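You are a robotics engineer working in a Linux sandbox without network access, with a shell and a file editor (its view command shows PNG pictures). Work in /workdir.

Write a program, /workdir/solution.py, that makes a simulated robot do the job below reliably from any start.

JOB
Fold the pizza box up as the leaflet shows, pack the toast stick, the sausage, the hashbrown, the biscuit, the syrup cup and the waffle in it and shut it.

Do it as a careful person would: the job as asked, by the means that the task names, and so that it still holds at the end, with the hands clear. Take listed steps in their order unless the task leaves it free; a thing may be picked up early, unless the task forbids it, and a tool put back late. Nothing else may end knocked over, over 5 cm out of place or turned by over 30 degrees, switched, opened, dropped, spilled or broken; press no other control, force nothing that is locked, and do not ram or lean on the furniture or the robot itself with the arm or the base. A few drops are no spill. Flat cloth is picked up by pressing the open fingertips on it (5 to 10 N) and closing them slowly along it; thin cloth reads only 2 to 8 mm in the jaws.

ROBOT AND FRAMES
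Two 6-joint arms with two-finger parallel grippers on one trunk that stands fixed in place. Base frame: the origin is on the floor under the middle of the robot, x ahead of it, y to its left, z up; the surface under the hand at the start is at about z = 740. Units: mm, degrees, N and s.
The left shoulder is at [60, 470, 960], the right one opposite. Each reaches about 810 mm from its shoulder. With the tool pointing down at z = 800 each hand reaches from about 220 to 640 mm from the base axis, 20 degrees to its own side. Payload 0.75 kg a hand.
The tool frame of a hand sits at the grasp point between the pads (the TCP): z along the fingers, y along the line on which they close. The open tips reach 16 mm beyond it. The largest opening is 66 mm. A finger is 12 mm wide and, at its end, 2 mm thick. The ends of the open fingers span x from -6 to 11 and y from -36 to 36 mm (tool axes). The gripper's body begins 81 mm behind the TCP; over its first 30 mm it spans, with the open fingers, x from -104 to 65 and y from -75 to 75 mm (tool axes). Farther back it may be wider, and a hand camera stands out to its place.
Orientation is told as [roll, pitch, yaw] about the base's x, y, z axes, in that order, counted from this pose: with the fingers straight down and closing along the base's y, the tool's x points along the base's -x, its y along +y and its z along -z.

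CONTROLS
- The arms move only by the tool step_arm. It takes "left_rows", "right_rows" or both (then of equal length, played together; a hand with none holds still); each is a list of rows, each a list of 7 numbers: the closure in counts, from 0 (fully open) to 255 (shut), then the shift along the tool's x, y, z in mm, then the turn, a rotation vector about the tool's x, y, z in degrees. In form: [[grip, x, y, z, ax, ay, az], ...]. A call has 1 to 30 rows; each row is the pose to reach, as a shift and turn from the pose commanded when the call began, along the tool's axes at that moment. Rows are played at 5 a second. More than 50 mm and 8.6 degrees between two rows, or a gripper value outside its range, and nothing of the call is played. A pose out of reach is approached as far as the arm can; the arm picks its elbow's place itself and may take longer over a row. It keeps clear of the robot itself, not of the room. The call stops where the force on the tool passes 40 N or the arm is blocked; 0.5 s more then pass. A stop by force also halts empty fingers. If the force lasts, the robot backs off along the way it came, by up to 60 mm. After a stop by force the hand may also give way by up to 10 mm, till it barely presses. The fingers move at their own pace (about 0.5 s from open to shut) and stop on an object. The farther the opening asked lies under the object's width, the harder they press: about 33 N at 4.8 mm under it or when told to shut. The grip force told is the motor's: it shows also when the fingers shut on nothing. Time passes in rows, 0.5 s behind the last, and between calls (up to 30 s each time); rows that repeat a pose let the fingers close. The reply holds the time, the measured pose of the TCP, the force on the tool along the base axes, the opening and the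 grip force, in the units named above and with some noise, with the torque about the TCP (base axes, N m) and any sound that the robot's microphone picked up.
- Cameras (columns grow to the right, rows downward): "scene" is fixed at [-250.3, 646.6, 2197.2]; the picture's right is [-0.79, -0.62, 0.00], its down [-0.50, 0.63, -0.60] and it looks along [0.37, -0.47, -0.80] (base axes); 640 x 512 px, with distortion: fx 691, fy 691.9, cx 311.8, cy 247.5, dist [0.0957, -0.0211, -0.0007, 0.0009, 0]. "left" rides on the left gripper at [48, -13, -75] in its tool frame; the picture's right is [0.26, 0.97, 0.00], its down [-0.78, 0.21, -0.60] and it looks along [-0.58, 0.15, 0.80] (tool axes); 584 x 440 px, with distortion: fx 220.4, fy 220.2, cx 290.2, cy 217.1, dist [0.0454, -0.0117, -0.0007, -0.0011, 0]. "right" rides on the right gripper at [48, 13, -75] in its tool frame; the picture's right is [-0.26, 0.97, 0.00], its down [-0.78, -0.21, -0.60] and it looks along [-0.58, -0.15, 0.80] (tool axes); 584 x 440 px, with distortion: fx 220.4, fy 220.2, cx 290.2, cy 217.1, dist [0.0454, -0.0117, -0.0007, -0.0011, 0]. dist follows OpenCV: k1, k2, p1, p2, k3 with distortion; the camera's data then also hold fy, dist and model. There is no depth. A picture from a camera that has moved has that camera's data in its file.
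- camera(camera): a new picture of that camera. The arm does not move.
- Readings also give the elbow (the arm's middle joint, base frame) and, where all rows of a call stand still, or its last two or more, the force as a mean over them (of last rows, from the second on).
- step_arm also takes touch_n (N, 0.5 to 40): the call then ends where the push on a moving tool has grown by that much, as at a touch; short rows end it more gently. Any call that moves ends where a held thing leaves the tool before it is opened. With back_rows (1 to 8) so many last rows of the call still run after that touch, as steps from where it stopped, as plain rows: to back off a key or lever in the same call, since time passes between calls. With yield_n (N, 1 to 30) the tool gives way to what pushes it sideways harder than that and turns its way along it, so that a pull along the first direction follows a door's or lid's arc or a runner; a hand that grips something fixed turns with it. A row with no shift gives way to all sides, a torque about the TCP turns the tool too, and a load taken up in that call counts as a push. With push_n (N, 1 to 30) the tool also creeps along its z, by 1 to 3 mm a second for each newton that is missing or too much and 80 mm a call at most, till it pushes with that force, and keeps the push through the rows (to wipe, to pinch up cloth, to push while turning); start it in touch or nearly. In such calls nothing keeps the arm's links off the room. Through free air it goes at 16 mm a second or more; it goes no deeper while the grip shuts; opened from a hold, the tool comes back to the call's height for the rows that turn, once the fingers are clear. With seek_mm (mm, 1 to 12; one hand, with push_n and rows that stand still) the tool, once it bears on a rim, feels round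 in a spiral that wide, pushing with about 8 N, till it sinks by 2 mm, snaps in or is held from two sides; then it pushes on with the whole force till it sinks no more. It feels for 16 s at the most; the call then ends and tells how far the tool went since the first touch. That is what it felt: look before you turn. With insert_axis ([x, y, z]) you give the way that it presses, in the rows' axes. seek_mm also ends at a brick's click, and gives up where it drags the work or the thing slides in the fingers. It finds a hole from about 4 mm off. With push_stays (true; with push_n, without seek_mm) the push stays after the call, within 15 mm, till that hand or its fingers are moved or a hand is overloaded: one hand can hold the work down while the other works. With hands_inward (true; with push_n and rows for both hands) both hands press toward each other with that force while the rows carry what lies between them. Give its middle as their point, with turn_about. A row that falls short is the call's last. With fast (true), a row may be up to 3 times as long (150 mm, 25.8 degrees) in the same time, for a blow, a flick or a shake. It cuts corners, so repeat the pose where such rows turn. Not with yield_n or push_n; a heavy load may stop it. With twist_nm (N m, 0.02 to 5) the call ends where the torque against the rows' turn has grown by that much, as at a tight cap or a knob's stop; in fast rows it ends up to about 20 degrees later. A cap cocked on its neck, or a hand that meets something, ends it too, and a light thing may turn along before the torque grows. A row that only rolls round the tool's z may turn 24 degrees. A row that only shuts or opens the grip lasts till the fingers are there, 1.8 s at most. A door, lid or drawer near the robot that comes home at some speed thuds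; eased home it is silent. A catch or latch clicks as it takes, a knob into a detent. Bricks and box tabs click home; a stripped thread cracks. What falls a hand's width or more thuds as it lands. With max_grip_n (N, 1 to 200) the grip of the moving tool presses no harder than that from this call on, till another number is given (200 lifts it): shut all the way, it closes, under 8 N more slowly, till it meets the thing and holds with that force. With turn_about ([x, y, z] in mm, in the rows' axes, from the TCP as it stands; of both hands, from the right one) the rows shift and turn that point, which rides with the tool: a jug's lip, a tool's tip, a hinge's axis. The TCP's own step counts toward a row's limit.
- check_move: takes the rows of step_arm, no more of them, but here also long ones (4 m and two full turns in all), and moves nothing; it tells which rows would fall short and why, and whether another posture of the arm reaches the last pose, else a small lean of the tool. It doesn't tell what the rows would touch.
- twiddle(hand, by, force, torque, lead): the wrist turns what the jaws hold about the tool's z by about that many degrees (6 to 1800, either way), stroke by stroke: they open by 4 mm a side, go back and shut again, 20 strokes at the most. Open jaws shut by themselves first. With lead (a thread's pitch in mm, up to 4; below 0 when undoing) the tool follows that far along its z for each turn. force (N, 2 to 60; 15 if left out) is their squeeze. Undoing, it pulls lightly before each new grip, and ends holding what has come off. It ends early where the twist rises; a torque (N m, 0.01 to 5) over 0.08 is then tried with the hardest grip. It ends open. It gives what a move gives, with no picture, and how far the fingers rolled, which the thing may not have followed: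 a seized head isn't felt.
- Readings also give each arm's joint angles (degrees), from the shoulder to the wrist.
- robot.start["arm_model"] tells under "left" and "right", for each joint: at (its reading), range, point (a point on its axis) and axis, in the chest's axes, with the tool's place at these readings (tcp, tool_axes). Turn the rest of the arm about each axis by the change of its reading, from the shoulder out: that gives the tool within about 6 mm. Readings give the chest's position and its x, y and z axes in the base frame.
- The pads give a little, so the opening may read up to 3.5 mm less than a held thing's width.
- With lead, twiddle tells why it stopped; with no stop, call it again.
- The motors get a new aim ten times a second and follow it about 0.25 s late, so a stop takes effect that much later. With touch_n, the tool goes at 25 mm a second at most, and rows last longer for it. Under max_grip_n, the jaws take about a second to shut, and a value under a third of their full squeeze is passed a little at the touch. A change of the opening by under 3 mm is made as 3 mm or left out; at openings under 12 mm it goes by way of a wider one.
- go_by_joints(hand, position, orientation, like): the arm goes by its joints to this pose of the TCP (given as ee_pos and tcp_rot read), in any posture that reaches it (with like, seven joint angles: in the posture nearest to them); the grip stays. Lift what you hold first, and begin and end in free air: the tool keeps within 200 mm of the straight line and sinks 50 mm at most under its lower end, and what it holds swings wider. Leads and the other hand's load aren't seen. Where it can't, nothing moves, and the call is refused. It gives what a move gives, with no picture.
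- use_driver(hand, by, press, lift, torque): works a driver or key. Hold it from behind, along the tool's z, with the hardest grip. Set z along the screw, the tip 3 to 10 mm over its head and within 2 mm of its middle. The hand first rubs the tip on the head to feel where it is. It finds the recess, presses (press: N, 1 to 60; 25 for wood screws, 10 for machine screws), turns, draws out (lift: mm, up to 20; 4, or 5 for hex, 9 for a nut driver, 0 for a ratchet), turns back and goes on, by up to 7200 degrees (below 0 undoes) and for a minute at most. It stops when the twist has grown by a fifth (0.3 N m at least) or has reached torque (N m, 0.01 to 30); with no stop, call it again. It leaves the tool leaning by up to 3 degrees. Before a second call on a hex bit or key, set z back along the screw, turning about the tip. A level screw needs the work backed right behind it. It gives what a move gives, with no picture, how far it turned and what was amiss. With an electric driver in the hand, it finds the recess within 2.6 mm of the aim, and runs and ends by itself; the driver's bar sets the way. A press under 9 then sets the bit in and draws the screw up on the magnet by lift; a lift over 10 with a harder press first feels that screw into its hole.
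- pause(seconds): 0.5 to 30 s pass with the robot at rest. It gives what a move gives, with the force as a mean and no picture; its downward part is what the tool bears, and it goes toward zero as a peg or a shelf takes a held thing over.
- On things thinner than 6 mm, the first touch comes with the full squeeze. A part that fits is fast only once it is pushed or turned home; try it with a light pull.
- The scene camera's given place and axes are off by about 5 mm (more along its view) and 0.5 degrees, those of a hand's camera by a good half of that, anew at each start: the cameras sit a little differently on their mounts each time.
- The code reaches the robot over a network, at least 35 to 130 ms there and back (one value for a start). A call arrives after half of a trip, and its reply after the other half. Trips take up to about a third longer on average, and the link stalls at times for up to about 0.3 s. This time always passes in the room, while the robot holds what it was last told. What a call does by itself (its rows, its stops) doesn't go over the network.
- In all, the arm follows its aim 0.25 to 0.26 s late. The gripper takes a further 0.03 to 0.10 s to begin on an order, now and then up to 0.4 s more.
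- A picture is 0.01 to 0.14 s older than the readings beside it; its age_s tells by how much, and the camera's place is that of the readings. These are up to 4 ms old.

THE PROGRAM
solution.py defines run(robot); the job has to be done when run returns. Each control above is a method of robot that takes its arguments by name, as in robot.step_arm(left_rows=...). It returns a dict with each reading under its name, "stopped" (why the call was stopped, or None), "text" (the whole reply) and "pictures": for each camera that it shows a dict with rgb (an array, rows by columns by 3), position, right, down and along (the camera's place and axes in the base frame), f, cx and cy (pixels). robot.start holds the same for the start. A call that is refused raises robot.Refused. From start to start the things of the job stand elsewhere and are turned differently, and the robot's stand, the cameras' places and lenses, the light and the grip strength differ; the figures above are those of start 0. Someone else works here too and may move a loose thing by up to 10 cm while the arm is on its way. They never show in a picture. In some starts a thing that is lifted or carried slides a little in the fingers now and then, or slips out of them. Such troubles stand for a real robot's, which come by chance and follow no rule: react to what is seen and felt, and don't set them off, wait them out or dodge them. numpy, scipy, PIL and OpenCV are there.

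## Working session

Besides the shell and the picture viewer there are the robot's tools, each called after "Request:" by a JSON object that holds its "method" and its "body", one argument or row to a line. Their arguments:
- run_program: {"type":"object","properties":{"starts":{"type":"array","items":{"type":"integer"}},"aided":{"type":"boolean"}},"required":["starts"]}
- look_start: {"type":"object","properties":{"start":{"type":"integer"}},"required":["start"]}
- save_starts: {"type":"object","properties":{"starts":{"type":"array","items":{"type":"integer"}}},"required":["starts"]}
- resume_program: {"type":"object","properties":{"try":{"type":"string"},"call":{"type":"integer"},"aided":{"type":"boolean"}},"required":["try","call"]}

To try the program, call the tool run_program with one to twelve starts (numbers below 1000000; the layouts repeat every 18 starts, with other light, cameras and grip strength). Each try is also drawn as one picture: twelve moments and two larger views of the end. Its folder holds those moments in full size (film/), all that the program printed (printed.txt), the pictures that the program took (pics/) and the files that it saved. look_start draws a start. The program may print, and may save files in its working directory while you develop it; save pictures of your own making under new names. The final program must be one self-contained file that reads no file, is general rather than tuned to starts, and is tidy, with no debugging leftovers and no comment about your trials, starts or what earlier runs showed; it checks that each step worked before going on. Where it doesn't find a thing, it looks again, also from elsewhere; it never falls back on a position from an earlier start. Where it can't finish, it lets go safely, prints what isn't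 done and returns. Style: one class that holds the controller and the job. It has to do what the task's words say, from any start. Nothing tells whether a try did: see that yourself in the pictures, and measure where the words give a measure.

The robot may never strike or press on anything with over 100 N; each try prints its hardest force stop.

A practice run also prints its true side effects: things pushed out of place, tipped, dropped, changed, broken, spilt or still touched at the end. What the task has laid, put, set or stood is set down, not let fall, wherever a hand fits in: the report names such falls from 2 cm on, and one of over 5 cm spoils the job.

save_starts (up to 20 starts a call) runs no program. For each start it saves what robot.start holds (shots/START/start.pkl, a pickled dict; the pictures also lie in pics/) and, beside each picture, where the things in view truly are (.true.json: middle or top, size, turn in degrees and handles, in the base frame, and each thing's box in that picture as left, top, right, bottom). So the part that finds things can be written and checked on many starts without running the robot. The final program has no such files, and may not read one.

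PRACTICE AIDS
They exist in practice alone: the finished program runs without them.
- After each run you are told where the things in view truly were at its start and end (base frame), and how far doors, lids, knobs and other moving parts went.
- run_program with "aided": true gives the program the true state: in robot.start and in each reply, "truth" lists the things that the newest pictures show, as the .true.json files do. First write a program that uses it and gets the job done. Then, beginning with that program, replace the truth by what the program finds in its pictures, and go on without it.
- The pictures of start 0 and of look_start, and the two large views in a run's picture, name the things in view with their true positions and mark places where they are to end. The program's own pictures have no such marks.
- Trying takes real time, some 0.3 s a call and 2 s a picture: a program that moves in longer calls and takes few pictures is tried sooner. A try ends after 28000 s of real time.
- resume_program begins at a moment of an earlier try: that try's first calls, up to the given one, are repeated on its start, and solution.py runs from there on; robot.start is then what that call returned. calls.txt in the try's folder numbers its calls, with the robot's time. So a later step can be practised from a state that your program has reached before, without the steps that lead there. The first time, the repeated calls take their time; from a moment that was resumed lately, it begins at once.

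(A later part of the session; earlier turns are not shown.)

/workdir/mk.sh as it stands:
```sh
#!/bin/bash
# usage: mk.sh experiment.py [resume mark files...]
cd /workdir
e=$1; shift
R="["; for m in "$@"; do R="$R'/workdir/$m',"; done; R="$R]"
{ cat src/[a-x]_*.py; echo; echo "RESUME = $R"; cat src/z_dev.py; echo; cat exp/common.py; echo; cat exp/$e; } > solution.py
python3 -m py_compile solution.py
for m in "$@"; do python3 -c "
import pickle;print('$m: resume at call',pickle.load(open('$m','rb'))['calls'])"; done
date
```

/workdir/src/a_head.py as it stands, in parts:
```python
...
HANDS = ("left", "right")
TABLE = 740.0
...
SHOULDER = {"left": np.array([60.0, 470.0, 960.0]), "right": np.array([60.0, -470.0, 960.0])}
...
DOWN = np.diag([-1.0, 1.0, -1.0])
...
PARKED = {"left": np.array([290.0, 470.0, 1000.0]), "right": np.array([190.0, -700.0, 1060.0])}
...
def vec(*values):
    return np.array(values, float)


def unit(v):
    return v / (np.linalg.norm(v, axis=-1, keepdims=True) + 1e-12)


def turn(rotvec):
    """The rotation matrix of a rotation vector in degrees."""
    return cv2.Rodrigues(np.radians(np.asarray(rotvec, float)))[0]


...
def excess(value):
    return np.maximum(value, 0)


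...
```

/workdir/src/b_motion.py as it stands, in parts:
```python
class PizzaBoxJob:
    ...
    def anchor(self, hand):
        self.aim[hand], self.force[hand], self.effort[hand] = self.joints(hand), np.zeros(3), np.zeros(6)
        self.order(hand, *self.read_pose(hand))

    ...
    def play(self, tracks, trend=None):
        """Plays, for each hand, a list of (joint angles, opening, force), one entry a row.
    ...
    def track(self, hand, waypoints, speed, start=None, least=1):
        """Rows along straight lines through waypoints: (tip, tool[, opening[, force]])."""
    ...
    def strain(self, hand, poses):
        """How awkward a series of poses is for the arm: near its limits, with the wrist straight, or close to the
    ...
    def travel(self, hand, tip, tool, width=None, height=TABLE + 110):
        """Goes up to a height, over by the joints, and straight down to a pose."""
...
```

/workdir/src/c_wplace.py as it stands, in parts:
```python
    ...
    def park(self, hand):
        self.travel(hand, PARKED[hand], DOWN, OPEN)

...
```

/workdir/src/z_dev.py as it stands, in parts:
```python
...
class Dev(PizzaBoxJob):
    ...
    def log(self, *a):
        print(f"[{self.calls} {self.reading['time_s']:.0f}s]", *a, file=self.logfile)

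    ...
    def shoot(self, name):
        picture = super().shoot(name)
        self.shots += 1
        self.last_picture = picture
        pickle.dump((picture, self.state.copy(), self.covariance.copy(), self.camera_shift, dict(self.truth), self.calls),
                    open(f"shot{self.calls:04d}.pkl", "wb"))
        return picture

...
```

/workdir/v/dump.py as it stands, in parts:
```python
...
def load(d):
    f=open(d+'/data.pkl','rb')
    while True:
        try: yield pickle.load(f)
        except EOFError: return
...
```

```bash
cd /workdir; cat src/e_walls.py src/z_dev.py
```

```text
    # ------------------------------------------------------------------ the front wall

    def outside(self, sense, slant, y, z, lean, width):
        """The left hand's pose with its outer fingertip there, leaning out over the front wall and along it."""
        axes = turn(self.way(-lean, 0, 0)) @ turn(self.way(0, -slant, 0))
        across, along = axes @ self.way(0, 1, 0), axes @ -Z
        return (self.at(0, y, z) - across * width / 2,
                np.array([np.cross(across * sense, along), across * sense, along]).T, width)

    def holding_floor(self, height=0.0):
        """The right hand's pose with both fingertips on the back of the floor."""
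        return self.at(0, -62, CARD + 1.5 + height), self.tool((0, 0.4, -1), (-1, 0, 0)), 56.0

    def front_cost(self, spot):
        """The cost of working on the front wall with the left hand, while the right one holds the floor."""
        wall = spot(0, 101.5)
        ahead, toward = spot(0, 102.5) - wall, SHOULDER["left"][:2] - wall
        reach = np.linalg.norm(toward, axis=1)
        bearing = np.degrees(np.arctan2(ahead[:, 0] * toward[:, 1] - ahead[:, 1] * toward[:, 0], (ahead * toward).sum(1)))
        return (0.4 * excess(reach - 540) + 2 * excess(reach - 690) + 1.2 * excess(np.abs(bearing - 35) - 8)
                + 2 * excess(BEAM + 105 - np.minimum(wall[:, 0], spot(0, -100)[:, 0] + 10))
                + 3 * excess(15 - on_map(self.room, spot(0, 175))) + 3 * excess(25 - on_map(self.support, spot(0, 165))))

    def survey_left(self):
        """Learns how the left hand and its camera sit, from views of the box's front."""
        toward = (self.at(0, 100, 0) - SHOULDER["left"]) * [1, 1, 0]
        out, pictures = unit(toward), []
        for back, side, lean, yaw, height in ((150, 0, 10, 0, 170), (110, 50, 30, 60, 160), (110, -10, 30, -60, 160),
                                              (50, 20, 38, -90, 150), (50, 20, 38, 90, 150)):
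            tip = SHOULDER["left"] + out * min(np.linalg.norm(toward) - back, 560 + 3.3 * lean) + np.cross(Z, out) * side
            tool = turn(np.cross(out, Z) * lean) @ turn(Z * (np.degrees(np.arctan2(out[1], out[0])) + yaw)) @ DOWN
            self.travel("left", vec(max(tip[0], BEAM + 130), tip[1], TABLE + height), tool, height=0)
            pictures.append(self.shoot("left"))
        self.sight_fingers(pictures)
        for picture in pictures:
            self.observe(picture)

    def fold_front(self):
        """The left hand raises the front wall, rolls the inner wall over the ears and clamps the two together."""
        def arc(radius, angle):
            a = np.radians(angle)
            return 101.5 + radius * np.cos(a), 1.5 + radius * np.sin(a), 33 + 9 * (angle / 90) ** 2, OPEN

        rise = [arc(*place) for place in ((49, 16), (47, 30), (46, 45), (46, 60), (46, 72), (45.5, 82), (45, 88))]
        over = [(103, 39, 45, OPEN), (103, 32, 48, OPEN)] + [(103, 32, 48, width) for width in (48, 40, 34, 29, 25)]

        def cost(sense, slant):
            return (self.strain("left", [self.outside(sense, slant, *step) for step in [arc(60, 0)] + rise + over])
                    + abs(slant) / 2 + excess(BEAM + 105 + 1.7 * slant - self.at(0, 100, 0)[0]) / 2)

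        sense, slant = min(product((1, -1), range(-16, 25, 4)), key=lambda way: cost(*way))
        self.log("front", sense, slant, cost(sense, slant))
        if cost(sense, slant) == np.inf:
            raise Failed("the left hand can't reach the front wall")
        outside = partial(self.outside, sense, slant)
        self.travel("left", *outside(175, 80, 33, OPEN))
        self.look("left")
        self.travel("right", *self.holding_floor(12))
        self.settle("right")
        self.press("right", self.holding_floor(), 18)
        held = self.pose("right")[0] - self.at(0, 0, 0)

        def fingertip():
            """Where the outer fingertip is from the wall's crease; the box is where the right hand holds it."""
            self.state[BOX][:2] = (self.pose("right")[0] - held)[:2]
            return self.local(self.fingertips("left", sense)[1])[1:] - [101.5, 1.5]

        def go(step):
            fingertip()
            self.move("left", outside(*step), speed=4)
            self.tell(f"go {np.round(step)} {fingertip() + [101.5, 1.5]}", "left")

        def slip_under():
            for y in np.arange(165, 149, -3.0):
                self.move("left", (*outside(y, low, 33, OPEN), -Z), speed=3)
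                self.tell(f"feel {y} {fingertip()}", "left")
                if fingertip()[0] + 101.5 > y + 3.5:
                    return False
            return True

        self.move("left", outside(190, 60, 33, OPEN), outside(174, 10, 33, OPEN), speed=14)
        self.settle("left")
        self.press("left", outside(171, 1.2, 33, OPEN), 7)
        low = fingertip()[1] + 2
        for count in range(4):
            self.move("left", outside(169, low + 0.5, 33, OPEN), speed=4)
            if slip_under():
                break
            for angles in ((0, 2, 4, 7), (10, 14, 18), (23, 28, 33), (38, 43, 48)):
                radius = np.linalg.norm(fingertip())
                self.move("left", *[(*outside(*arc(radius, a)), turn(self.way(a, 0, 0)) @ self.way(0, -7, 2))
                                    for a in angles], speed=5)
                self.tell(f"lift {fingertip()}", "left")
            self.move("left", *[outside(*arc(*place)) for place in ((64, 35), (68, 20), (69, 6))], speed=6)
        else:
            raise Failed("the front wall doesn't come up")
        for step in rise + rise[-1:]:
            go(step)
            self.strive("left")
        self.peek("up")
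        self.hook("up")
        self.squeeze = 16.0
        self.effort["left"][:] = 0
        for step, down in zip(over, (3, 4, 3, 4, 6, 8, 10)):
            fingertip()
            self.move("left", (*outside(*step), self.way(0, -4, -down)), speed=2)
            self.tell(f"over {step} {fingertip() + [101.5, 1.5]}", "left")
        self.hook("pinched")

        def pushing(y, z):
            return self.at(0, y - 3.7, z), turn(self.way(42, 0, 0)) @ self.tool(-Z, -X), 40.0

        self.move("right", self.holding_floor(4), speed=3)
        self.tell("let go", "left")
        self.move("right", self.holding_floor(55), pushing(58, 56), speed=14)
        self.settle("right")
        for y, z in ((62, 38), (70, 28), (80, 21), (90, 17), (94, 16)):
            self.move("right", (*pushing(y, z), self.way(0, 1, 0) * np.interp(y, [60, 94], [0, 5])), speed=4)
            self.tell(f"push {y} {z}")
        self.hook("pushed", outside, pushing)

    # ------------------------------------------------------------------ the lid

    def lid_pose(self, back, lid):
        """The lid's rotation and shift with the back wall and the lid folded that far."""
        state = self.state.copy()
        state[[FOLD["back"], FOLD["lid"]]] = back, lid
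        return panel_poses(state)["lid"]

    def back_cost(self, spot):
        """The cost of holding the tray with the left hand while the right one works on the lid."""
        reach = np.linalg.norm(spot(0, 20) - SHOULDER["left"][:2], axis=1)
        return (0.3 * excess(reach - 580) + 2 * excess(reach - 690) + 2 * excess(BEAM + 110 - spot(0, 20)[:, 0])
                + 3 * excess(90 - on_map(self.support, spot(0, 0)))
                + self.upright_cost(spot(88, -80), 0) + self.upright_cost(spot(-88, -80), 90)
                + np.minimum(*(self.upright_cost(spot(s * 92, 65), 90) + self.upright_cost(spot(s * 92, -330), 80)
                               for s in (1, -1))))

    def pin_tray(self):
        """The left hand reaches over the front wall and presses both fingertips on the floor."""
        def pose(sense, y, lean, yaw, height=0.0):
            return (self.at(0, y, CARD + 2 + height),
                    turn(Z * yaw) @ turn(self.way(-lean, 0, 0)) @ self.tool(-Z, X * sense), OPEN)

        way = min(product((1, -1), (30,), (30, 38), range(-40, 41, 10)), key=lambda way: self.strain(
            "left", [pose(*way, 70), pose(*way)]) + abs(way[2] - 38) / 5 + abs(way[3]) / 10)
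        self.log("pin tray", way)
        self.travel("left", *pose(*way, 12))
        self.settle("left")
        self.press("left", pose(*way), 20)
        return partial(pose, *way)

    def tuck_ear(self, side):
        """Squeezes a back ear toward its side wall, so that it no longer sticks out over the back wall."""
        s = SIDES[side]

        def pose(sense, angle, radius, height=0.0):
            cos, sin = np.cos(np.radians(angle)), np.sin(np.radians(angle))
            behind = self.at(s * (96.5 - radius * sin + 3 * cos), -98 - radius * cos - 3 * sin, 12 + height)
            outside = self.at(s * np.interp(angle, [80, 160], [120, 108]), -57, 12 + height)
            return self.spanning(behind + unit(outside - behind) * min(np.linalg.norm(outside - behind), OPEN),
                                 behind, -Z, sense)

        sweep = ((45, 24), (80, 27), (110, 31), (135, 35), (163, 38))
        pose = partial(pose, min((1, -1), key=lambda sense: self.strain("right", [pose(sense, *step) for step in sweep])))
        self.travel("right", *pose(*sweep[0], 55))
        self.settle("right")
        self.move("right", pose(*sweep[0]), speed=9)
        self.snap("left")
        self.peek("behind ear")
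        self.squeeze = 15.0
        self.move("right", *[pose(*step) for step in sweep[1:]], speed=5)
        self.peek("tucked")
        self.call("pause", seconds=HOLD)
        self.move("right", *[pose(*step) for step in sweep[-2:0:-1]], speed=8)
        self.move("right", pose(*sweep[1], 60), speed=20)
        self.peek("ear free")
        self.state[FOLD[side + " back ear"]] = 92

    def hold_front(self):
        """The left hand takes the top of the front wall."""
        def pose(sense, lean, slant, width, height=0.0):
            axes = turn(self.way(-lean, 0, 0)) @ turn(self.way(0, -slant, 0))
            return self.at(0, 98, 40 + height), axes @ self.tool(-Z, Y * sense), width

        way = min(product((1, -1), (0, 10), range(-40, 41, 10)), key=lambda way: self.strain(
            "left", [pose(*way, 0, 50), pose(*way, 0)]) + way[1] + abs(way[2]) / 10)
        self.log("hold front", way)
        self.travel("left", *pose(*way, 40, 30))
        self.settle("left")
        self.move("left", pose(*way, 40), speed=12)
        self.squeeze = 200.0
        self.grip("left", 0, rows=2)
        return partial(pose, *way)

    def raise_back(self):
        """Takes a wing between the fingers and bends first the back wall and then the lid, so that the lid stays up."""
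        def pose(s, sense, back, lid, width=0.0, height=0.0):
            rotation, shift = self.lid_pose(back, lid)
            return (rotation @ vec(s * 90.5, -262, 22 + height) + shift,
                    rotation @ turn(X * 45) @ turn(Y * -3 * s) @ turn(Z * 90 * sense) @ DOWN, width)

        up = [(back, 3) for back in np.linspace(8, 86, 9)]
        over = list(np.linspace(up[-1], (34, 58), 6)[1:])
        way = min(product((1, -1), (1, -1)), key=lambda way: self.strain(
            "right", [pose(*way, *angles) for angles in [(0, 0)] + up + over]))
        self.log("wing", way, self.strain("right", [pose(*way, *angles) for angles in [(0, 0)] + up + over]))
        pose = partial(pose, *way)
        self.travel("right", *pose(0, 0, 40, 45))
        self.settle("right")
        self.move("right", pose(0, 0, 40), speed=12)
        self.squeeze = 14.0
        self.grip("right", 0, rows=5)
        self.snap("left")
        self.peek("wing held")
        for swing in (up, over):
            for angles in swing:
                self.move("right", pose(*angles), speed=8)
                self.strive("right")
                self.peek(f"swing {np.round(angles)}")
            self.snap("scene")
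            self.snap("left")
            self.call("pause", seconds=HOLD)
        self.move("right", pose(40, 40), pose(42, 26), speed=8)
        self.peek("lowered")
        self.grip("right", 30, rows=2)
        self.peek("let go")
        tip, tool, _ = pose(42, 26)
        self.move("right", (tip - tool[:, 2] * 70, tool), speed=15)
        self.peek("lid free")

    def pushing(self, back, lid, along, lean, gap=0.0):
        """The right hand's pose with both fingertips on the lid's outer face, that far from its crease."""
        rotation, shift = self.lid_pose(back, lid)
        return (rotation @ vec(0, -157.2 - along, -3 - gap) + shift,
                turn(self.way(lean, 0, 0)) @ self.tool(-Z, -X), 50.0)

import pickle, traceback, time
PEEK = True
np.set_printoptions(suppress=True, precision=1, linewidth=220)
NAMES = {"pizza box front wall": "front", "pizza box wall top": "top", "pizza box inner wall": "inner",
         "pizza box back wall": "back", "pizza box lid": "lid", "pizza box lid flap": "flap"}
for a_, b_ in (("left", "far"), ("right", "near")):
    NAMES.update({f"pizza box {a_} side": b_, f"pizza box {a_} front ear": b_ + " front ear",
                  f"pizza box {a_} back ear": b_ + " back ear", f"pizza box {a_} lid wing": b_ + " wing"})
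SHORT = {n: "".join(w[0] for w in n.split()).upper() if " " in n else n for n in CREASES}


def overlay(job, picture, path):
    im = picture["rgb"].copy()
    k = 2
    im = cv2.resize(im, None, fx=k, fy=k, interpolation=cv2.INTER_CUBIC)
    eye, axes = job.camera_pose(picture)
    pts = job.edge_points(job.state, EDGE_PLACE + Z * 1.5)
    ah = (pts - eye) @ axes
    ok = (np.hypot(ah[:, 0], ah[:, 1]) < 1.9 * ah[:, 2]) & ~job.hidden(eye, pts, job.state)
    for u in job.project(picture, pts)[ok]:
        if np.abs(u).max() < 2000:
            cv2.circle(im, tuple(np.round((u + .5) * k - .5).astype(int)), 1, (255, 0, 0), -1)
    cv2.imwrite(path, im[..., ::-1])


class Dev(PizzaBoxJob):
    def __init__(self, robot, resume=None):
        super().__init__(robot)
        self.calls, self.truth, self.shots = 0, {}, 0
        if resume:
            marks = [pickle.load(open(path, "rb")) for path in resume]
            self.__dict__.update(min(marks, key=lambda m: abs(m["reading"]["time_s"] - robot.start.get("time_s", 0))
                                     + np.abs(vec(*m["reading"]["right_ee_pos"]) - robot.start.get("right_ee_pos", 0)).sum()))
            self.reading = robot.start if "left_ee_pos" in robot.start else self.reading
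        self.robot = robot
        self.take_truth(robot.start)
        self.logfile = open("log.txt", "w", buffering=1)

    def take_truth(self, reply):
        for t in reply.get("truth", []):
            self.truth[t["name"]] = dict(t, call=self.calls)

    def log(self, *a):
        print(f"[{self.calls} {self.reading['time_s']:.0f}s]", *a, file=self.logfile)

    def call(self, control, **arguments):
        reply = super().call(control, **arguments)
        self.calls += 1
        self.take_truth(reply)
        if control == "step_arm":
            self.datafile = getattr(self, "datafile", None) or open("data.pkl", "wb")
            pickle.dump(({k: v for k, v in reply.items() if k.startswith(("left", "right", "time"))}, arguments, dict(self.command),
                         dict(self.aim), dict(self.force), dict(self.trend), self.state[:12].copy()), self.datafile); self.datafile.flush()
        extra = [l for l in reply["text"].split("\n") if not l.startswith(("left", "right", "chest", "time", "taken", "stops so far"))]
        if extra:
            self.log("NOTE", extra)
        return reply

    def shoot(self, name):
        picture = super().shoot(name)
        self.shots += 1
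        self.last_picture = picture
        pickle.dump((picture, self.state.copy(), self.covariance.copy(), self.camera_shift, dict(self.truth), self.calls),
                    open(f"shot{self.calls:04d}.pkl", "wb"))
        return picture

    def mark(self, name):
        d = {k: v for k, v in self.__dict__.items() if k not in ("robot", "logfile", "datafile", "send", "hook", "last_picture", "outside_")}
        pickle.dump(d, open(f"mark_{name}.pkl", "wb"))
        self.log("MARK", name, "call", self.calls)

    def hook(self, *a):
        pass

    def angles(self):
        return {NAMES[n]: t["now"] for n, t in self.truth.items() if n in NAMES and t["call"] == self.calls}

    def true_box(self):
        t = self.truth["pizza box"]
        return vec(*t["centre"][:2], wrap(t["yaw"] - 180))

    def tell(self, label, hand="right"):
        p, r = self.pose(hand)
        t = self.truth.get("pizza box")
        self.log(label, "tip", self.local(p), "err", self.local(p) - self.local(forward(hand, self.aim[hand])[0]),
                 "w", self.reading[hand + "_width"], "gf", self.reading[hand + "_gripper_force"],
                 "F", vec(*self.reading[hand + "_contact_force"]) @ turn(Z * self.state[BOX][2]),
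                 "box", t and (*map(int, t["centre"]), int(wrap(t["yaw"] - 180)), t["tilt"]),
                 " ".join(f"{SHORT[n]}={a:.0f}" for n, a in self.angles().items() if abs(a) > 0.7))

    def peek(self, label, camera="right"):
        if PEEK and not self.angles():
            self.snap(camera, label.replace(" ", "_"))
        self.tell(label)

    def sync(self, camera="scene"):
        """dev: take box pose and folds from the truth"""
        if camera: self.shoot(camera)
        a = self.angles()
        for n, v in a.items():
            self.state[FOLD[n]] = v
        s = self.state.copy(); s[BOX] = self.true_box()
        self.state[BOX] = s[BOX] + vec(0, -3, -0.6)
        self.log("sync", self.state[BOX], {SHORT[n]: round(v) for n, v in a.items() if abs(v) > 1})

    def observe(self, picture, *a, **k):
        if getattr(self, "cheat", False):
            for n, t in self.truth.items():
                if n in NAMES:
                    i = FOLD[NAMES[n]]
                    self.state[i] = t["now"]; self.covariance[i, :] = self.covariance[:, i] = 0; self.covariance[i, i] = 0.5
        return super().observe(picture, *a, **k)

    def seen(self, picture, fit):
        keep, self.state = self.state, fit.state
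        overlay(self, picture, f"ov_{self.calls:04d}_look.png")
        sd = np.sqrt(np.diag(fit.covariance))
        self.log("look", picture["name"], f"{fit.right}/{fit.wrong}", "d", self.state[BOX] - self.true_box() if self.truth else self.state[BOX],
                 " ".join(f"{SHORT[n]}={self.state[FOLD[n]]:.0f}~{sd[FOLD[n]]:.0f}/{self.angles().get(n, np.nan):.0f}" for n in CREASES
                          if sd[FOLD[n]] > 5 or np.sqrt(self.covariance[FOLD[n], FOLD[n]]) > 5 or abs(self.angles().get(n, self.state[FOLD[n]]) - self.state[FOLD[n]]) > 3))
        self.state = keep

    def snap(self, camera, name=None):
        picture = self.shoot(camera)
        keep = self.state.copy()
        for n, a in self.angles().items():
            self.state[FOLD[n]] = a
        overlay(self, picture, f"ov_{self.calls:04d}_{name or camera}.png")
        self.state = keep
        return picture


def run(robot):
    job = Dev(robot, RESUME)
    try:
        experiment(job)
    except Exception:
        job.log(traceback.format_exc())
        print(traceback.format_exc()[-120:])
    job.mark("end")


def slow(j, every=1):
    """dev: log every few rows"""
    def send(batch, send=j.send):
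        n = send(batch[:every])
        h = next(iter(batch[0]))
        p, r = j.pose(h); w = j.reading[h + "_width"]; t = j.truth["pizza box"]
        j.log("   row", j.local(p - r[:, 1] * w / 2), j.local(p + r[:, 1] * w / 2), "w", w, "cmd %.1f" % batch[n - 1][h][2], "gf", j.reading[h + "_gripper_force"],
              "F", vec(*j.reading[h + "_contact_force"]) @ turn(Z * j.state[BOX][2]), t["centre"], t["tilt"],
              " ".join(f"{SHORT[n]}={a:.0f}" for n, a in j.angles().items() if abs(a) > 0.7))
        return n
    j.send = send
```

```bash
cd /workdir; cat exp/common.py; echo ------; cat exp/e13.py; echo ------; cat exp/e17.py; echo ------; cat exp/e19.py; echo -----; cat v/mock.py; echo ----; cat v/lib.py; cat lg2.sh
```

```text
------
def experiment(j):
    j.get_ready()
    j.fold_sides()
    def hook(name):
        if name == "ear" and not hasattr(j, "slowed"):
            j.slowed = True; slow(j, 2)
        if name == "ear end": j.__dict__.pop("send", None)
    j.hook = hook
    j.fold_ears()
    j.bend_inner_wall()
    j.fold_wings()
------
def home(j):
    def turned(spot):
        a = spot(0, 1) - spot(0, 0)
        yaw = np.degrees(np.arctan2(-a[:, 0], a[:, 1])) % 360
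        return 3 * np.where(yaw > 270, 0, yaw) + 0.2 * np.linalg.norm(spot(0, -80) - [400, -400], axis=1)
    j.relocate()
    for k in range(5):
        if -40 < wrap(j.state[BOX][2]) < 40: break
        goal, wall, _ = j.best_place([turned])
        j.shift(wall, goal); j.relocate(); j.tell("shifted")

def experiment(j):
    j.sync("right"); j.cheat = True
    home(j)
    j.make_room(j.front_cost)
    for side in SIDES:
        j.shift(side, j.state[BOX].copy())
    j.relocate(); j.tell("ready")
    j.park("right")
    j.survey_left()
    j.mark("ready")
    def hook(name, outside=None, pushing=None):
        if name == "up":
            j.snap("scene"); j.mark("up"); return
        if name == "pinched":
            j.snap("left", "pinched"); j.snap("scene"); return
        j.snap("right", "pushed"); j.snap("scene"); j.mark("pushed")
        def top(): return j.angles().get("top", 0)
        def tips(): return [j.local(p)[1:] for p in j.fingertips("left", 1)]
        j.squeeze = 200.0
        pose = outside(103, 32, 48, 22)[:2]
        for push in (10, 14, 18, 22, 26, 30, 32, 32, 32, 32, 32):
            try:
                j.move("left", (*pose, 0, j.way(0, -4, -push)), speed=1); j.grip("left", 0, rows=5)
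            except Failed as e:
                j.log(e); break
            j.tell(f"press {push} {tips()}", "left")
            if top() > 87: break
        j.snap("left", "seated"); j.snap("right", "seated"); j.snap("scene")
        j.move("left", (*pose, 0, j.way(0, -3, -3)), speed=1); j.tell("eased", "left")
        j.move("right", pushing(80, 20), speed=4); j.tell("right back")
        j.move("right", pushing(30, 60), speed=14); j.tell("right off")
        j.move("left", outside(108, 32, 48, 45), speed=4); j.tell("loose", "left")
        j.move("left", outside(135, 75, 45, 50), speed=12); j.tell("left off", "left")
    j.hook = hook
    j.fold_front()
    j.park("left"); j.relocate(); j.snap('scene'); j.tell("latched")
------
def experiment(j):
    j.sync("right"); j.cheat = True
    j.relocate()
    j.make_room(lambda spot: j.back_cost(spot) + 3 * excess(np.abs((spot(0, 1) - spot(0, 0))[:, 0]) * 57 - 12))
    j.travel("right", j.at(0, -200, 150), DOWN)
    pose = j.pin_tray()
    for side in SIDES: j.tuck_ear(side)
    j.raise_back()
    j.move("left", pose(8), speed=4); j.move("left", pose(75), speed=20)
    j.snap("scene"); j.snap("left"); j.tell("back raised"); j.mark("back")
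    b, l = 28, 12
    j.state[FOLD["back"]], j.state[FOLD["lid"]] = b, l
    holding = j.hold_front()
    j.snap("left")
    tip, tool, w = j.pushing(b, l, 100, 64); j.travel("right", tip + j.way(0, -90, 0), tool, w, height=TABLE + 290)
    j.snap("scene"); j.snap("left")
    for step in [(b, l, 100, 64), (44, 22, 100, 64), (58, 28, 100, 62), (70, 32, 100, 58), (80, 36, 100, 54), (86, 42, 100, 48)]:
        j.move("right", j.pushing(*step), speed=8); j.strive("right"); j.tell(f"push {step}")
    j.snap("scene")
    j.move("left", holding(40), speed=15); j.move("left", holding(40, 22), speed=10)
    tip, tool, _ = holding(40, 22)
    j.move("left", (tip + j.way(0, 80, 5), tool), speed=25); j.tell("left off")
    j.snap("left", "front")
    for step in [(87, 50, 100, 40), (87, 58, 100, 34), (87, 66, 100, 28), (87, 72, 100, 22), (88, 78, 100, 18), (89, 84, 100, 14), (90, 88, 100, 12)]:
        j.move("right", j.pushing(*step), speed=5); j.strive("right"); j.tell(f"push {step}")
    j.press("right", j.pushing(90, 90, 100, 10), 6); j.tell("pressed")
    j.snap("left", "pressed"); j.snap("scene")
    j.call("pause", seconds=25); j.tell("held")
    for gap in (2, 5, 10, 20, 40, 80):
        j.move("right", j.pushing(90, 90, 100, 10, gap), speed=3); j.tell(f"released {gap}")
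    j.call("pause", seconds=10); j.tell("rested")
    j.snap("left", "released"); j.snap("scene")
-----
"""Dry run of solution.py: ideal arms, no pictures. usage: mock.py mark.pkl [seed]"""
import sys,os,types,pickle,random
os.makedirs('/tmp/mock',exist_ok=True)
mark=os.path.abspath(sys.argv[1]); os.chdir('/tmp/mock')
random.seed(int(sys.argv[2]) if len(sys.argv)>2 else 0)
exec(open('/workdir/solution.py').read())
class Mock(Dev):
    def call(self, control, **a):
        r=dict(self.reading,stopped=None,text=''); self.calls+=1
        for h in HANDS:
            if control=='step_arm' and h+'_rows' in a:
                rows=a[h+'_rows']; assert 1<=len(rows)<=30
                r['time_s']+=0.2*len(rows)+0.5
                q=self.aim[h]-self.state[JOINTS[h]]; tip,tool=forward(h,q)
                r[h+'_ee_pos']=list(tip-tool@TIP); r[h+'_tcp_rot']=list(to_rpy(tool)); r[h+'_joint angles']=list(np.insert(q,2,0))
                r[h+'_contact_force']=list(-self.force[h])
                w=OPEN*(1-rows[-1][0]/255)
                r[h+'_width']=min(OPEN,max(w+(9 if 28<w<58 and random.random()<0.9 else 0),2.5))
        if control=='pause': r['time_s']+=a['seconds']
        self.reading=r; return r
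    def look(self,camera='right'): self.covariance=np.diag(np.minimum(np.diag(self.covariance),1))
    def peek(self,*a): pass
    def tell(self,*a): pass
    def angles(self): return {}
    def snap(self,*a): pass
    def get_ready(self): pass
    def sync(self,*a): pass
    def survey_left(self): pass
m=pickle.load(open(mark,'rb'))
j=Mock(types.SimpleNamespace(start=m['reading']),[mark])
try: experiment(j)
except Exception: print(traceback.format_exc()[-900:])
print('calls',j.calls,'time',round(j.reading['time_s']))
----
import glob,pickle,sys,json,types
exec(''.join(open(f).read()+'\n' for f in sorted(glob.glob('/workdir/src/[a-x]_*.py'))))
np.set_printoptions(suppress=True, precision=2, linewidth=200)
def job_of(start):
    return PizzaBoxJob(types.SimpleNamespace(start=start))
def shot(run, k=0):
    f=sorted(glob.glob(f'/workdir/runs/{run}/shot*.pkl'))[k] if isinstance(k,int) else f'/workdir/runs/{run}/shot{k}.pkl'
    pic,state,cov,shift,truth,calls=pickle.load(open(f,'rb'))
    j=job_of({}); j.state,j.covariance,j.camera_shift=state,cov,shift
    return j,pic,truth
def truth_of(k):
    d=json.load(open(glob.glob(f'/workdir/shots/{k}/pics/*scene.true.json')[0]))
    return {t['name']:t for t in (d if isinstance(d,list) else d['things'])}
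#!/bin/bash
# lg2.sh rundir from [to] [drop-pattern] [width]
grep -v '^ ' /workdir/runs/$1/log.txt | awk -F'[[ ]' -v a=${2:-0} -v b=${3:-9999} '$2>=a && $2<=b' | sed -E "s/ +/ /g; s/\[ /[/g; s/ \]/]/g; s/, 74[12],/,/; s/, 0\)/)/; s/the commanded pose.*//; s/^\[([0-9]+) [0-9]+s\]/\1/; s/, /,/g; s/ box / /; s/ (${4:-NBE|FBE|FW|NW|flap})=[0-9]+//g; s/ tip \[[^]]*\]//" | cut -c1-${5:-170}
grep -A40 Traceback /workdir/runs/$1/log.txt | grep -E 'line|Error|Failed' | tail -5 | cut -c1-150
```

```bash
cd /workdir; cat v/f1.py; echo ----; cat v/f2.py; python3 - <<'E'
import json,glob
d=json.load(open(glob.glob('/workdir/shots/3/pics/*scene.true.json')[0]))
for t in (d if isinstance(d,list) else d['things']):
    if 'pizza box ' not in t['name']: print(t)
E
ls runs | tail -30; df -h /workdir | tail -1
```

```text
exec(open('/workdir/v/lib.py').read())
import re,os
found={}
for d in sorted(glob.glob('/workdir/runs/0*')):
    k=int(d.split('start')[1])
    for f in sorted(glob.glob(d+'/shot000*.pkl'))[:1]:
        try: pic,state,cov,shift,truth,calls=pickle.load(open(f,'rb'))
        except Exception: continue
        if pic['name']=='scene' and 'serving board' in truth and truth['serving board']['call']==calls: found[k]=f
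print(sorted(found))
pickle.dump(found,open('/workdir/v/scenes.pkl','wb'))
ims=[]
for k,f in sorted(found.items()):
    p,state,cov,shift,t,calls=pickle.load(open(f,'rb')); j=job_of({}); b=t['serving board']
    v=j.top_view(p,TABLE+28,vec(*b['centre'][:2])-200,(400,400),1.6); cv2.putText(v,str(k),(5,20),0,0.7,(0,255,0),2)
    ims.append(v)
while len(ims)%6: ims.append(ims[0]*0)
cv2.imwrite('/workdir/v/a.png',np.vstack([np.hstack(ims[k:k+6]) for k in range(0,len(ims),6)])[...,::-1])
print({n:t[n] for n in ('toast stick','sausage','hashbrown','biscuit','syrup cup','waffle','serving board')})
----
exec(open('/workdir/v/lib.py').read())
ARR={'toast stick':(0,-115,2),'sausage':(-10,-55,-3),'hashbrown':(-45,25,88),'biscuit':(45,25,0),'syrup cup':(-45,120,0),'waffle':(45,112,3)}
ims=[]
for k in range(18):
    st=pickle.load(open(f'/workdir/shots/{k}/start.pkl','rb')); j=job_of(st); t={}
    for f in glob.glob(f'/workdir/shots/{k}/pics/*.true.json'):
        d=json.load(open(f)); t.update({x['name']:x for x in (d if isinstance(d,list) else d['things'])})
    if 'serving board' in t: b=t['serving board']; c,yaw=vec(*b['centre']),b['yaw']
    else:
        n=next(n for n in ARR if n in t); yaw=t[n]['yaw']-ARR[n][2]; c=vec(*t[n]['centre'])-turn(Z*yaw)@vec(*ARR[n][:2],0)
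    P={n:(c+turn(Z*yaw)@vec(*a[:2],0))[:2] for n,a in ARR.items()}
    p=dict(st['pictures']['scene'],name='scene'); j.find_blank(p); j.map_table([p])
    edge=np.median([np.argmax(j.support[:,i]>0)*5 for i in range(130,170)])
    # nearest tray centre
    g=np.stack(np.meshgrid(np.arange(250,700,10.),np.arange(-400,500,10.)),-1).reshape(-1,2)
    loc=(g-c[:2])@turn(Z*yaw)[:2,:2]; gap=np.linalg.norm(excess(np.abs(loc)-[95,150]),axis=1)
    ok=(gap>125)&(g[:,0]>max(edge+85,310))&(g[:,0]<edge+330)&(np.linalg.norm(g-SHOULDER['right'][:2],axis=1)<590)
    d=np.linalg.norm(g-SHOULDER['left'][:2],axis=1); i=np.where(ok,d,1e9).argmin()
    print(k,'edge',edge,'board',c[:2].round(),int(yaw),'tray',g[i],int(d[i]),' '.join(f"{n[:4]}:{np.linalg.norm(q-SHOULDER['left'][:2]):.0f}/{np.linalg.norm(q-SHOULDER['right'][:2]):.0f}" for n,q in P.items()))
{'name': 'pizza box', 'centre': [350.0, -251.0, 741.0], 'size': [193.0, 203.0, 3.0], 'yaw': -167.0, 'tilt': 0, 'foot_top_z': [740.0, 743.0], 'box': [280, 234, 386, 335]}
{'name': 'toast stick', 'centre': [305.0, 97.0, 762.0], 'size': [99.0, 27.0, 20.0], 'yaw': -37.0, 'tilt': 0, 'foot_top_z': [752.0, 772.0], 'box': [153, 229, 192, 259]}
{'name': 'sausage', 'centre': [335.0, 150.0, 762.0], 'size': [85.0, 20.0, 20.0], 'yaw': -42.0, 'tilt': 0, 'foot_top_z': [752.0, 772.0], 'box': [140, 210, 177, 233]}
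{'name': 'hashbrown', 'centre': [358.0, 235.0, 760.0], 'size': [80.0, 48.0, 17.0], 'yaw': 49.0, 'tilt': 0, 'foot_top_z': [752.0, 769.0], 'box': [112, 181, 144, 218]}
{'name': 'biscuit', 'centre': [428.0, 178.0, 764.0], 'size': [51.0, 51.0, 24.0], 'yaw': -39.0, 'tilt': 0, 'foot_top_z': [752.0, 776.0], 'box': [152, 167, 177, 191]}
{'name': 'syrup cup', 'centre': [417.0, 309.0, 763.0], 'size': [46.0, 46.0, 22.0], 'yaw': -39.0, 'tilt': 0, 'foot_top_z': [752.0, 774.0], 'box': [103, 155, 118, 172]}
{'name': 'waffle', 'centre': [482.0, 246.0, 760.0], 'size': [55.0, 55.0, 17.0], 'yaw': -36.0, 'tilt': 0, 'foot_top_z': [752.0, 769.0], 'box': [130, 130, 165, 164]}
{'name': 'serving board', 'centre': [377.0, 187.0, 746.0], 'size': [190.0, 300.0, 12.0], 'yaw': -39.0, 'tilt': 0, 'foot_top_z': [740.0, 752.0], 'box': [83, 125, 206, 280]}
044_start12
044_start2
044_start8
045_start2
046_start12
046_start2
046_start8
047_start2
048_start2
049_start2
050_start12
050_start2
050_start8
051_start2
052_start12
053_start12
054_start12
055_start12
056_start12
057_start12
058_start12
059_start12
060_start12
061_start12
062_start12
063_start12
064_start12
065_start12
066_start12
067_start12
/dev/vda        252G  3.5G   78G   5% /
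```

View /workdir/start0/pics/000_scene.png

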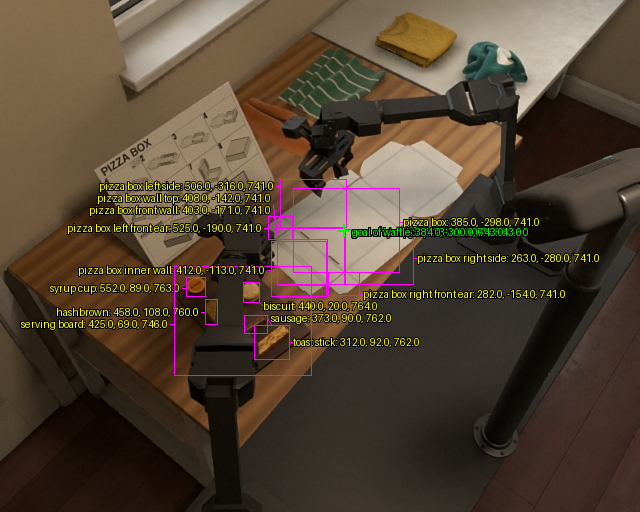

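```bash
cd /workdir; cp -r src src_old8; cat > exp/e20.py <<'E'
FOOD_NAMES = ("toast stick", "sausage", "hashbrown", "biscuit", "syrup cup", "waffle")
def experiment(j):
    for hand in HANDS: j.anchor(hand)
    j.play({hand: j.track(hand, [(PARKED[hand], DOWN)], 45) for hand in HANDS})
    picture = j.shoot("scene")
    def hover(hand, c, yaw, height):
        best = None
        for sense in (0, 180):
            for lean in (0, 12, -12, 24, -24, 34, -34):
                tool = turn(Z * (yaw + sense)) @ turn(Y * lean) @ DOWN
                tip = vec(c[0], c[1], TABLE + height)
                cost = j.strain(hand, [(tip, tool)]) + abs(lean) / 2
                if best is None or cost < best[0]: best = cost, tip, tool
        if best[0] > 150: j.log("skip", hand, c, best[0]); return False
        j.travel(hand, best[1], best[2], height=TABLE + 100)
        j.shoot(hand); return True
    b = j.truth["serving board"]
    c = vec(*b["centre"]); r = (c - SHOULDER["left"]) * [1, 1, 0]
    hover("left", c - unit(r) * 40 + X * excess(330 - c[0]), np.degrees(np.arctan2(r[1], r[0])), 190)
    for n in FOOD_NAMES:
        t = j.truth[n]; before = t["centre"]
        hover("left", t["centre"], t["yaw"], 75)
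        j.log(n, before, j.truth[n]["centre"])
    j.park("left"); j.shoot("scene")
E
./mk.sh e20.py
```

```text
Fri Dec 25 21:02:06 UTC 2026
```

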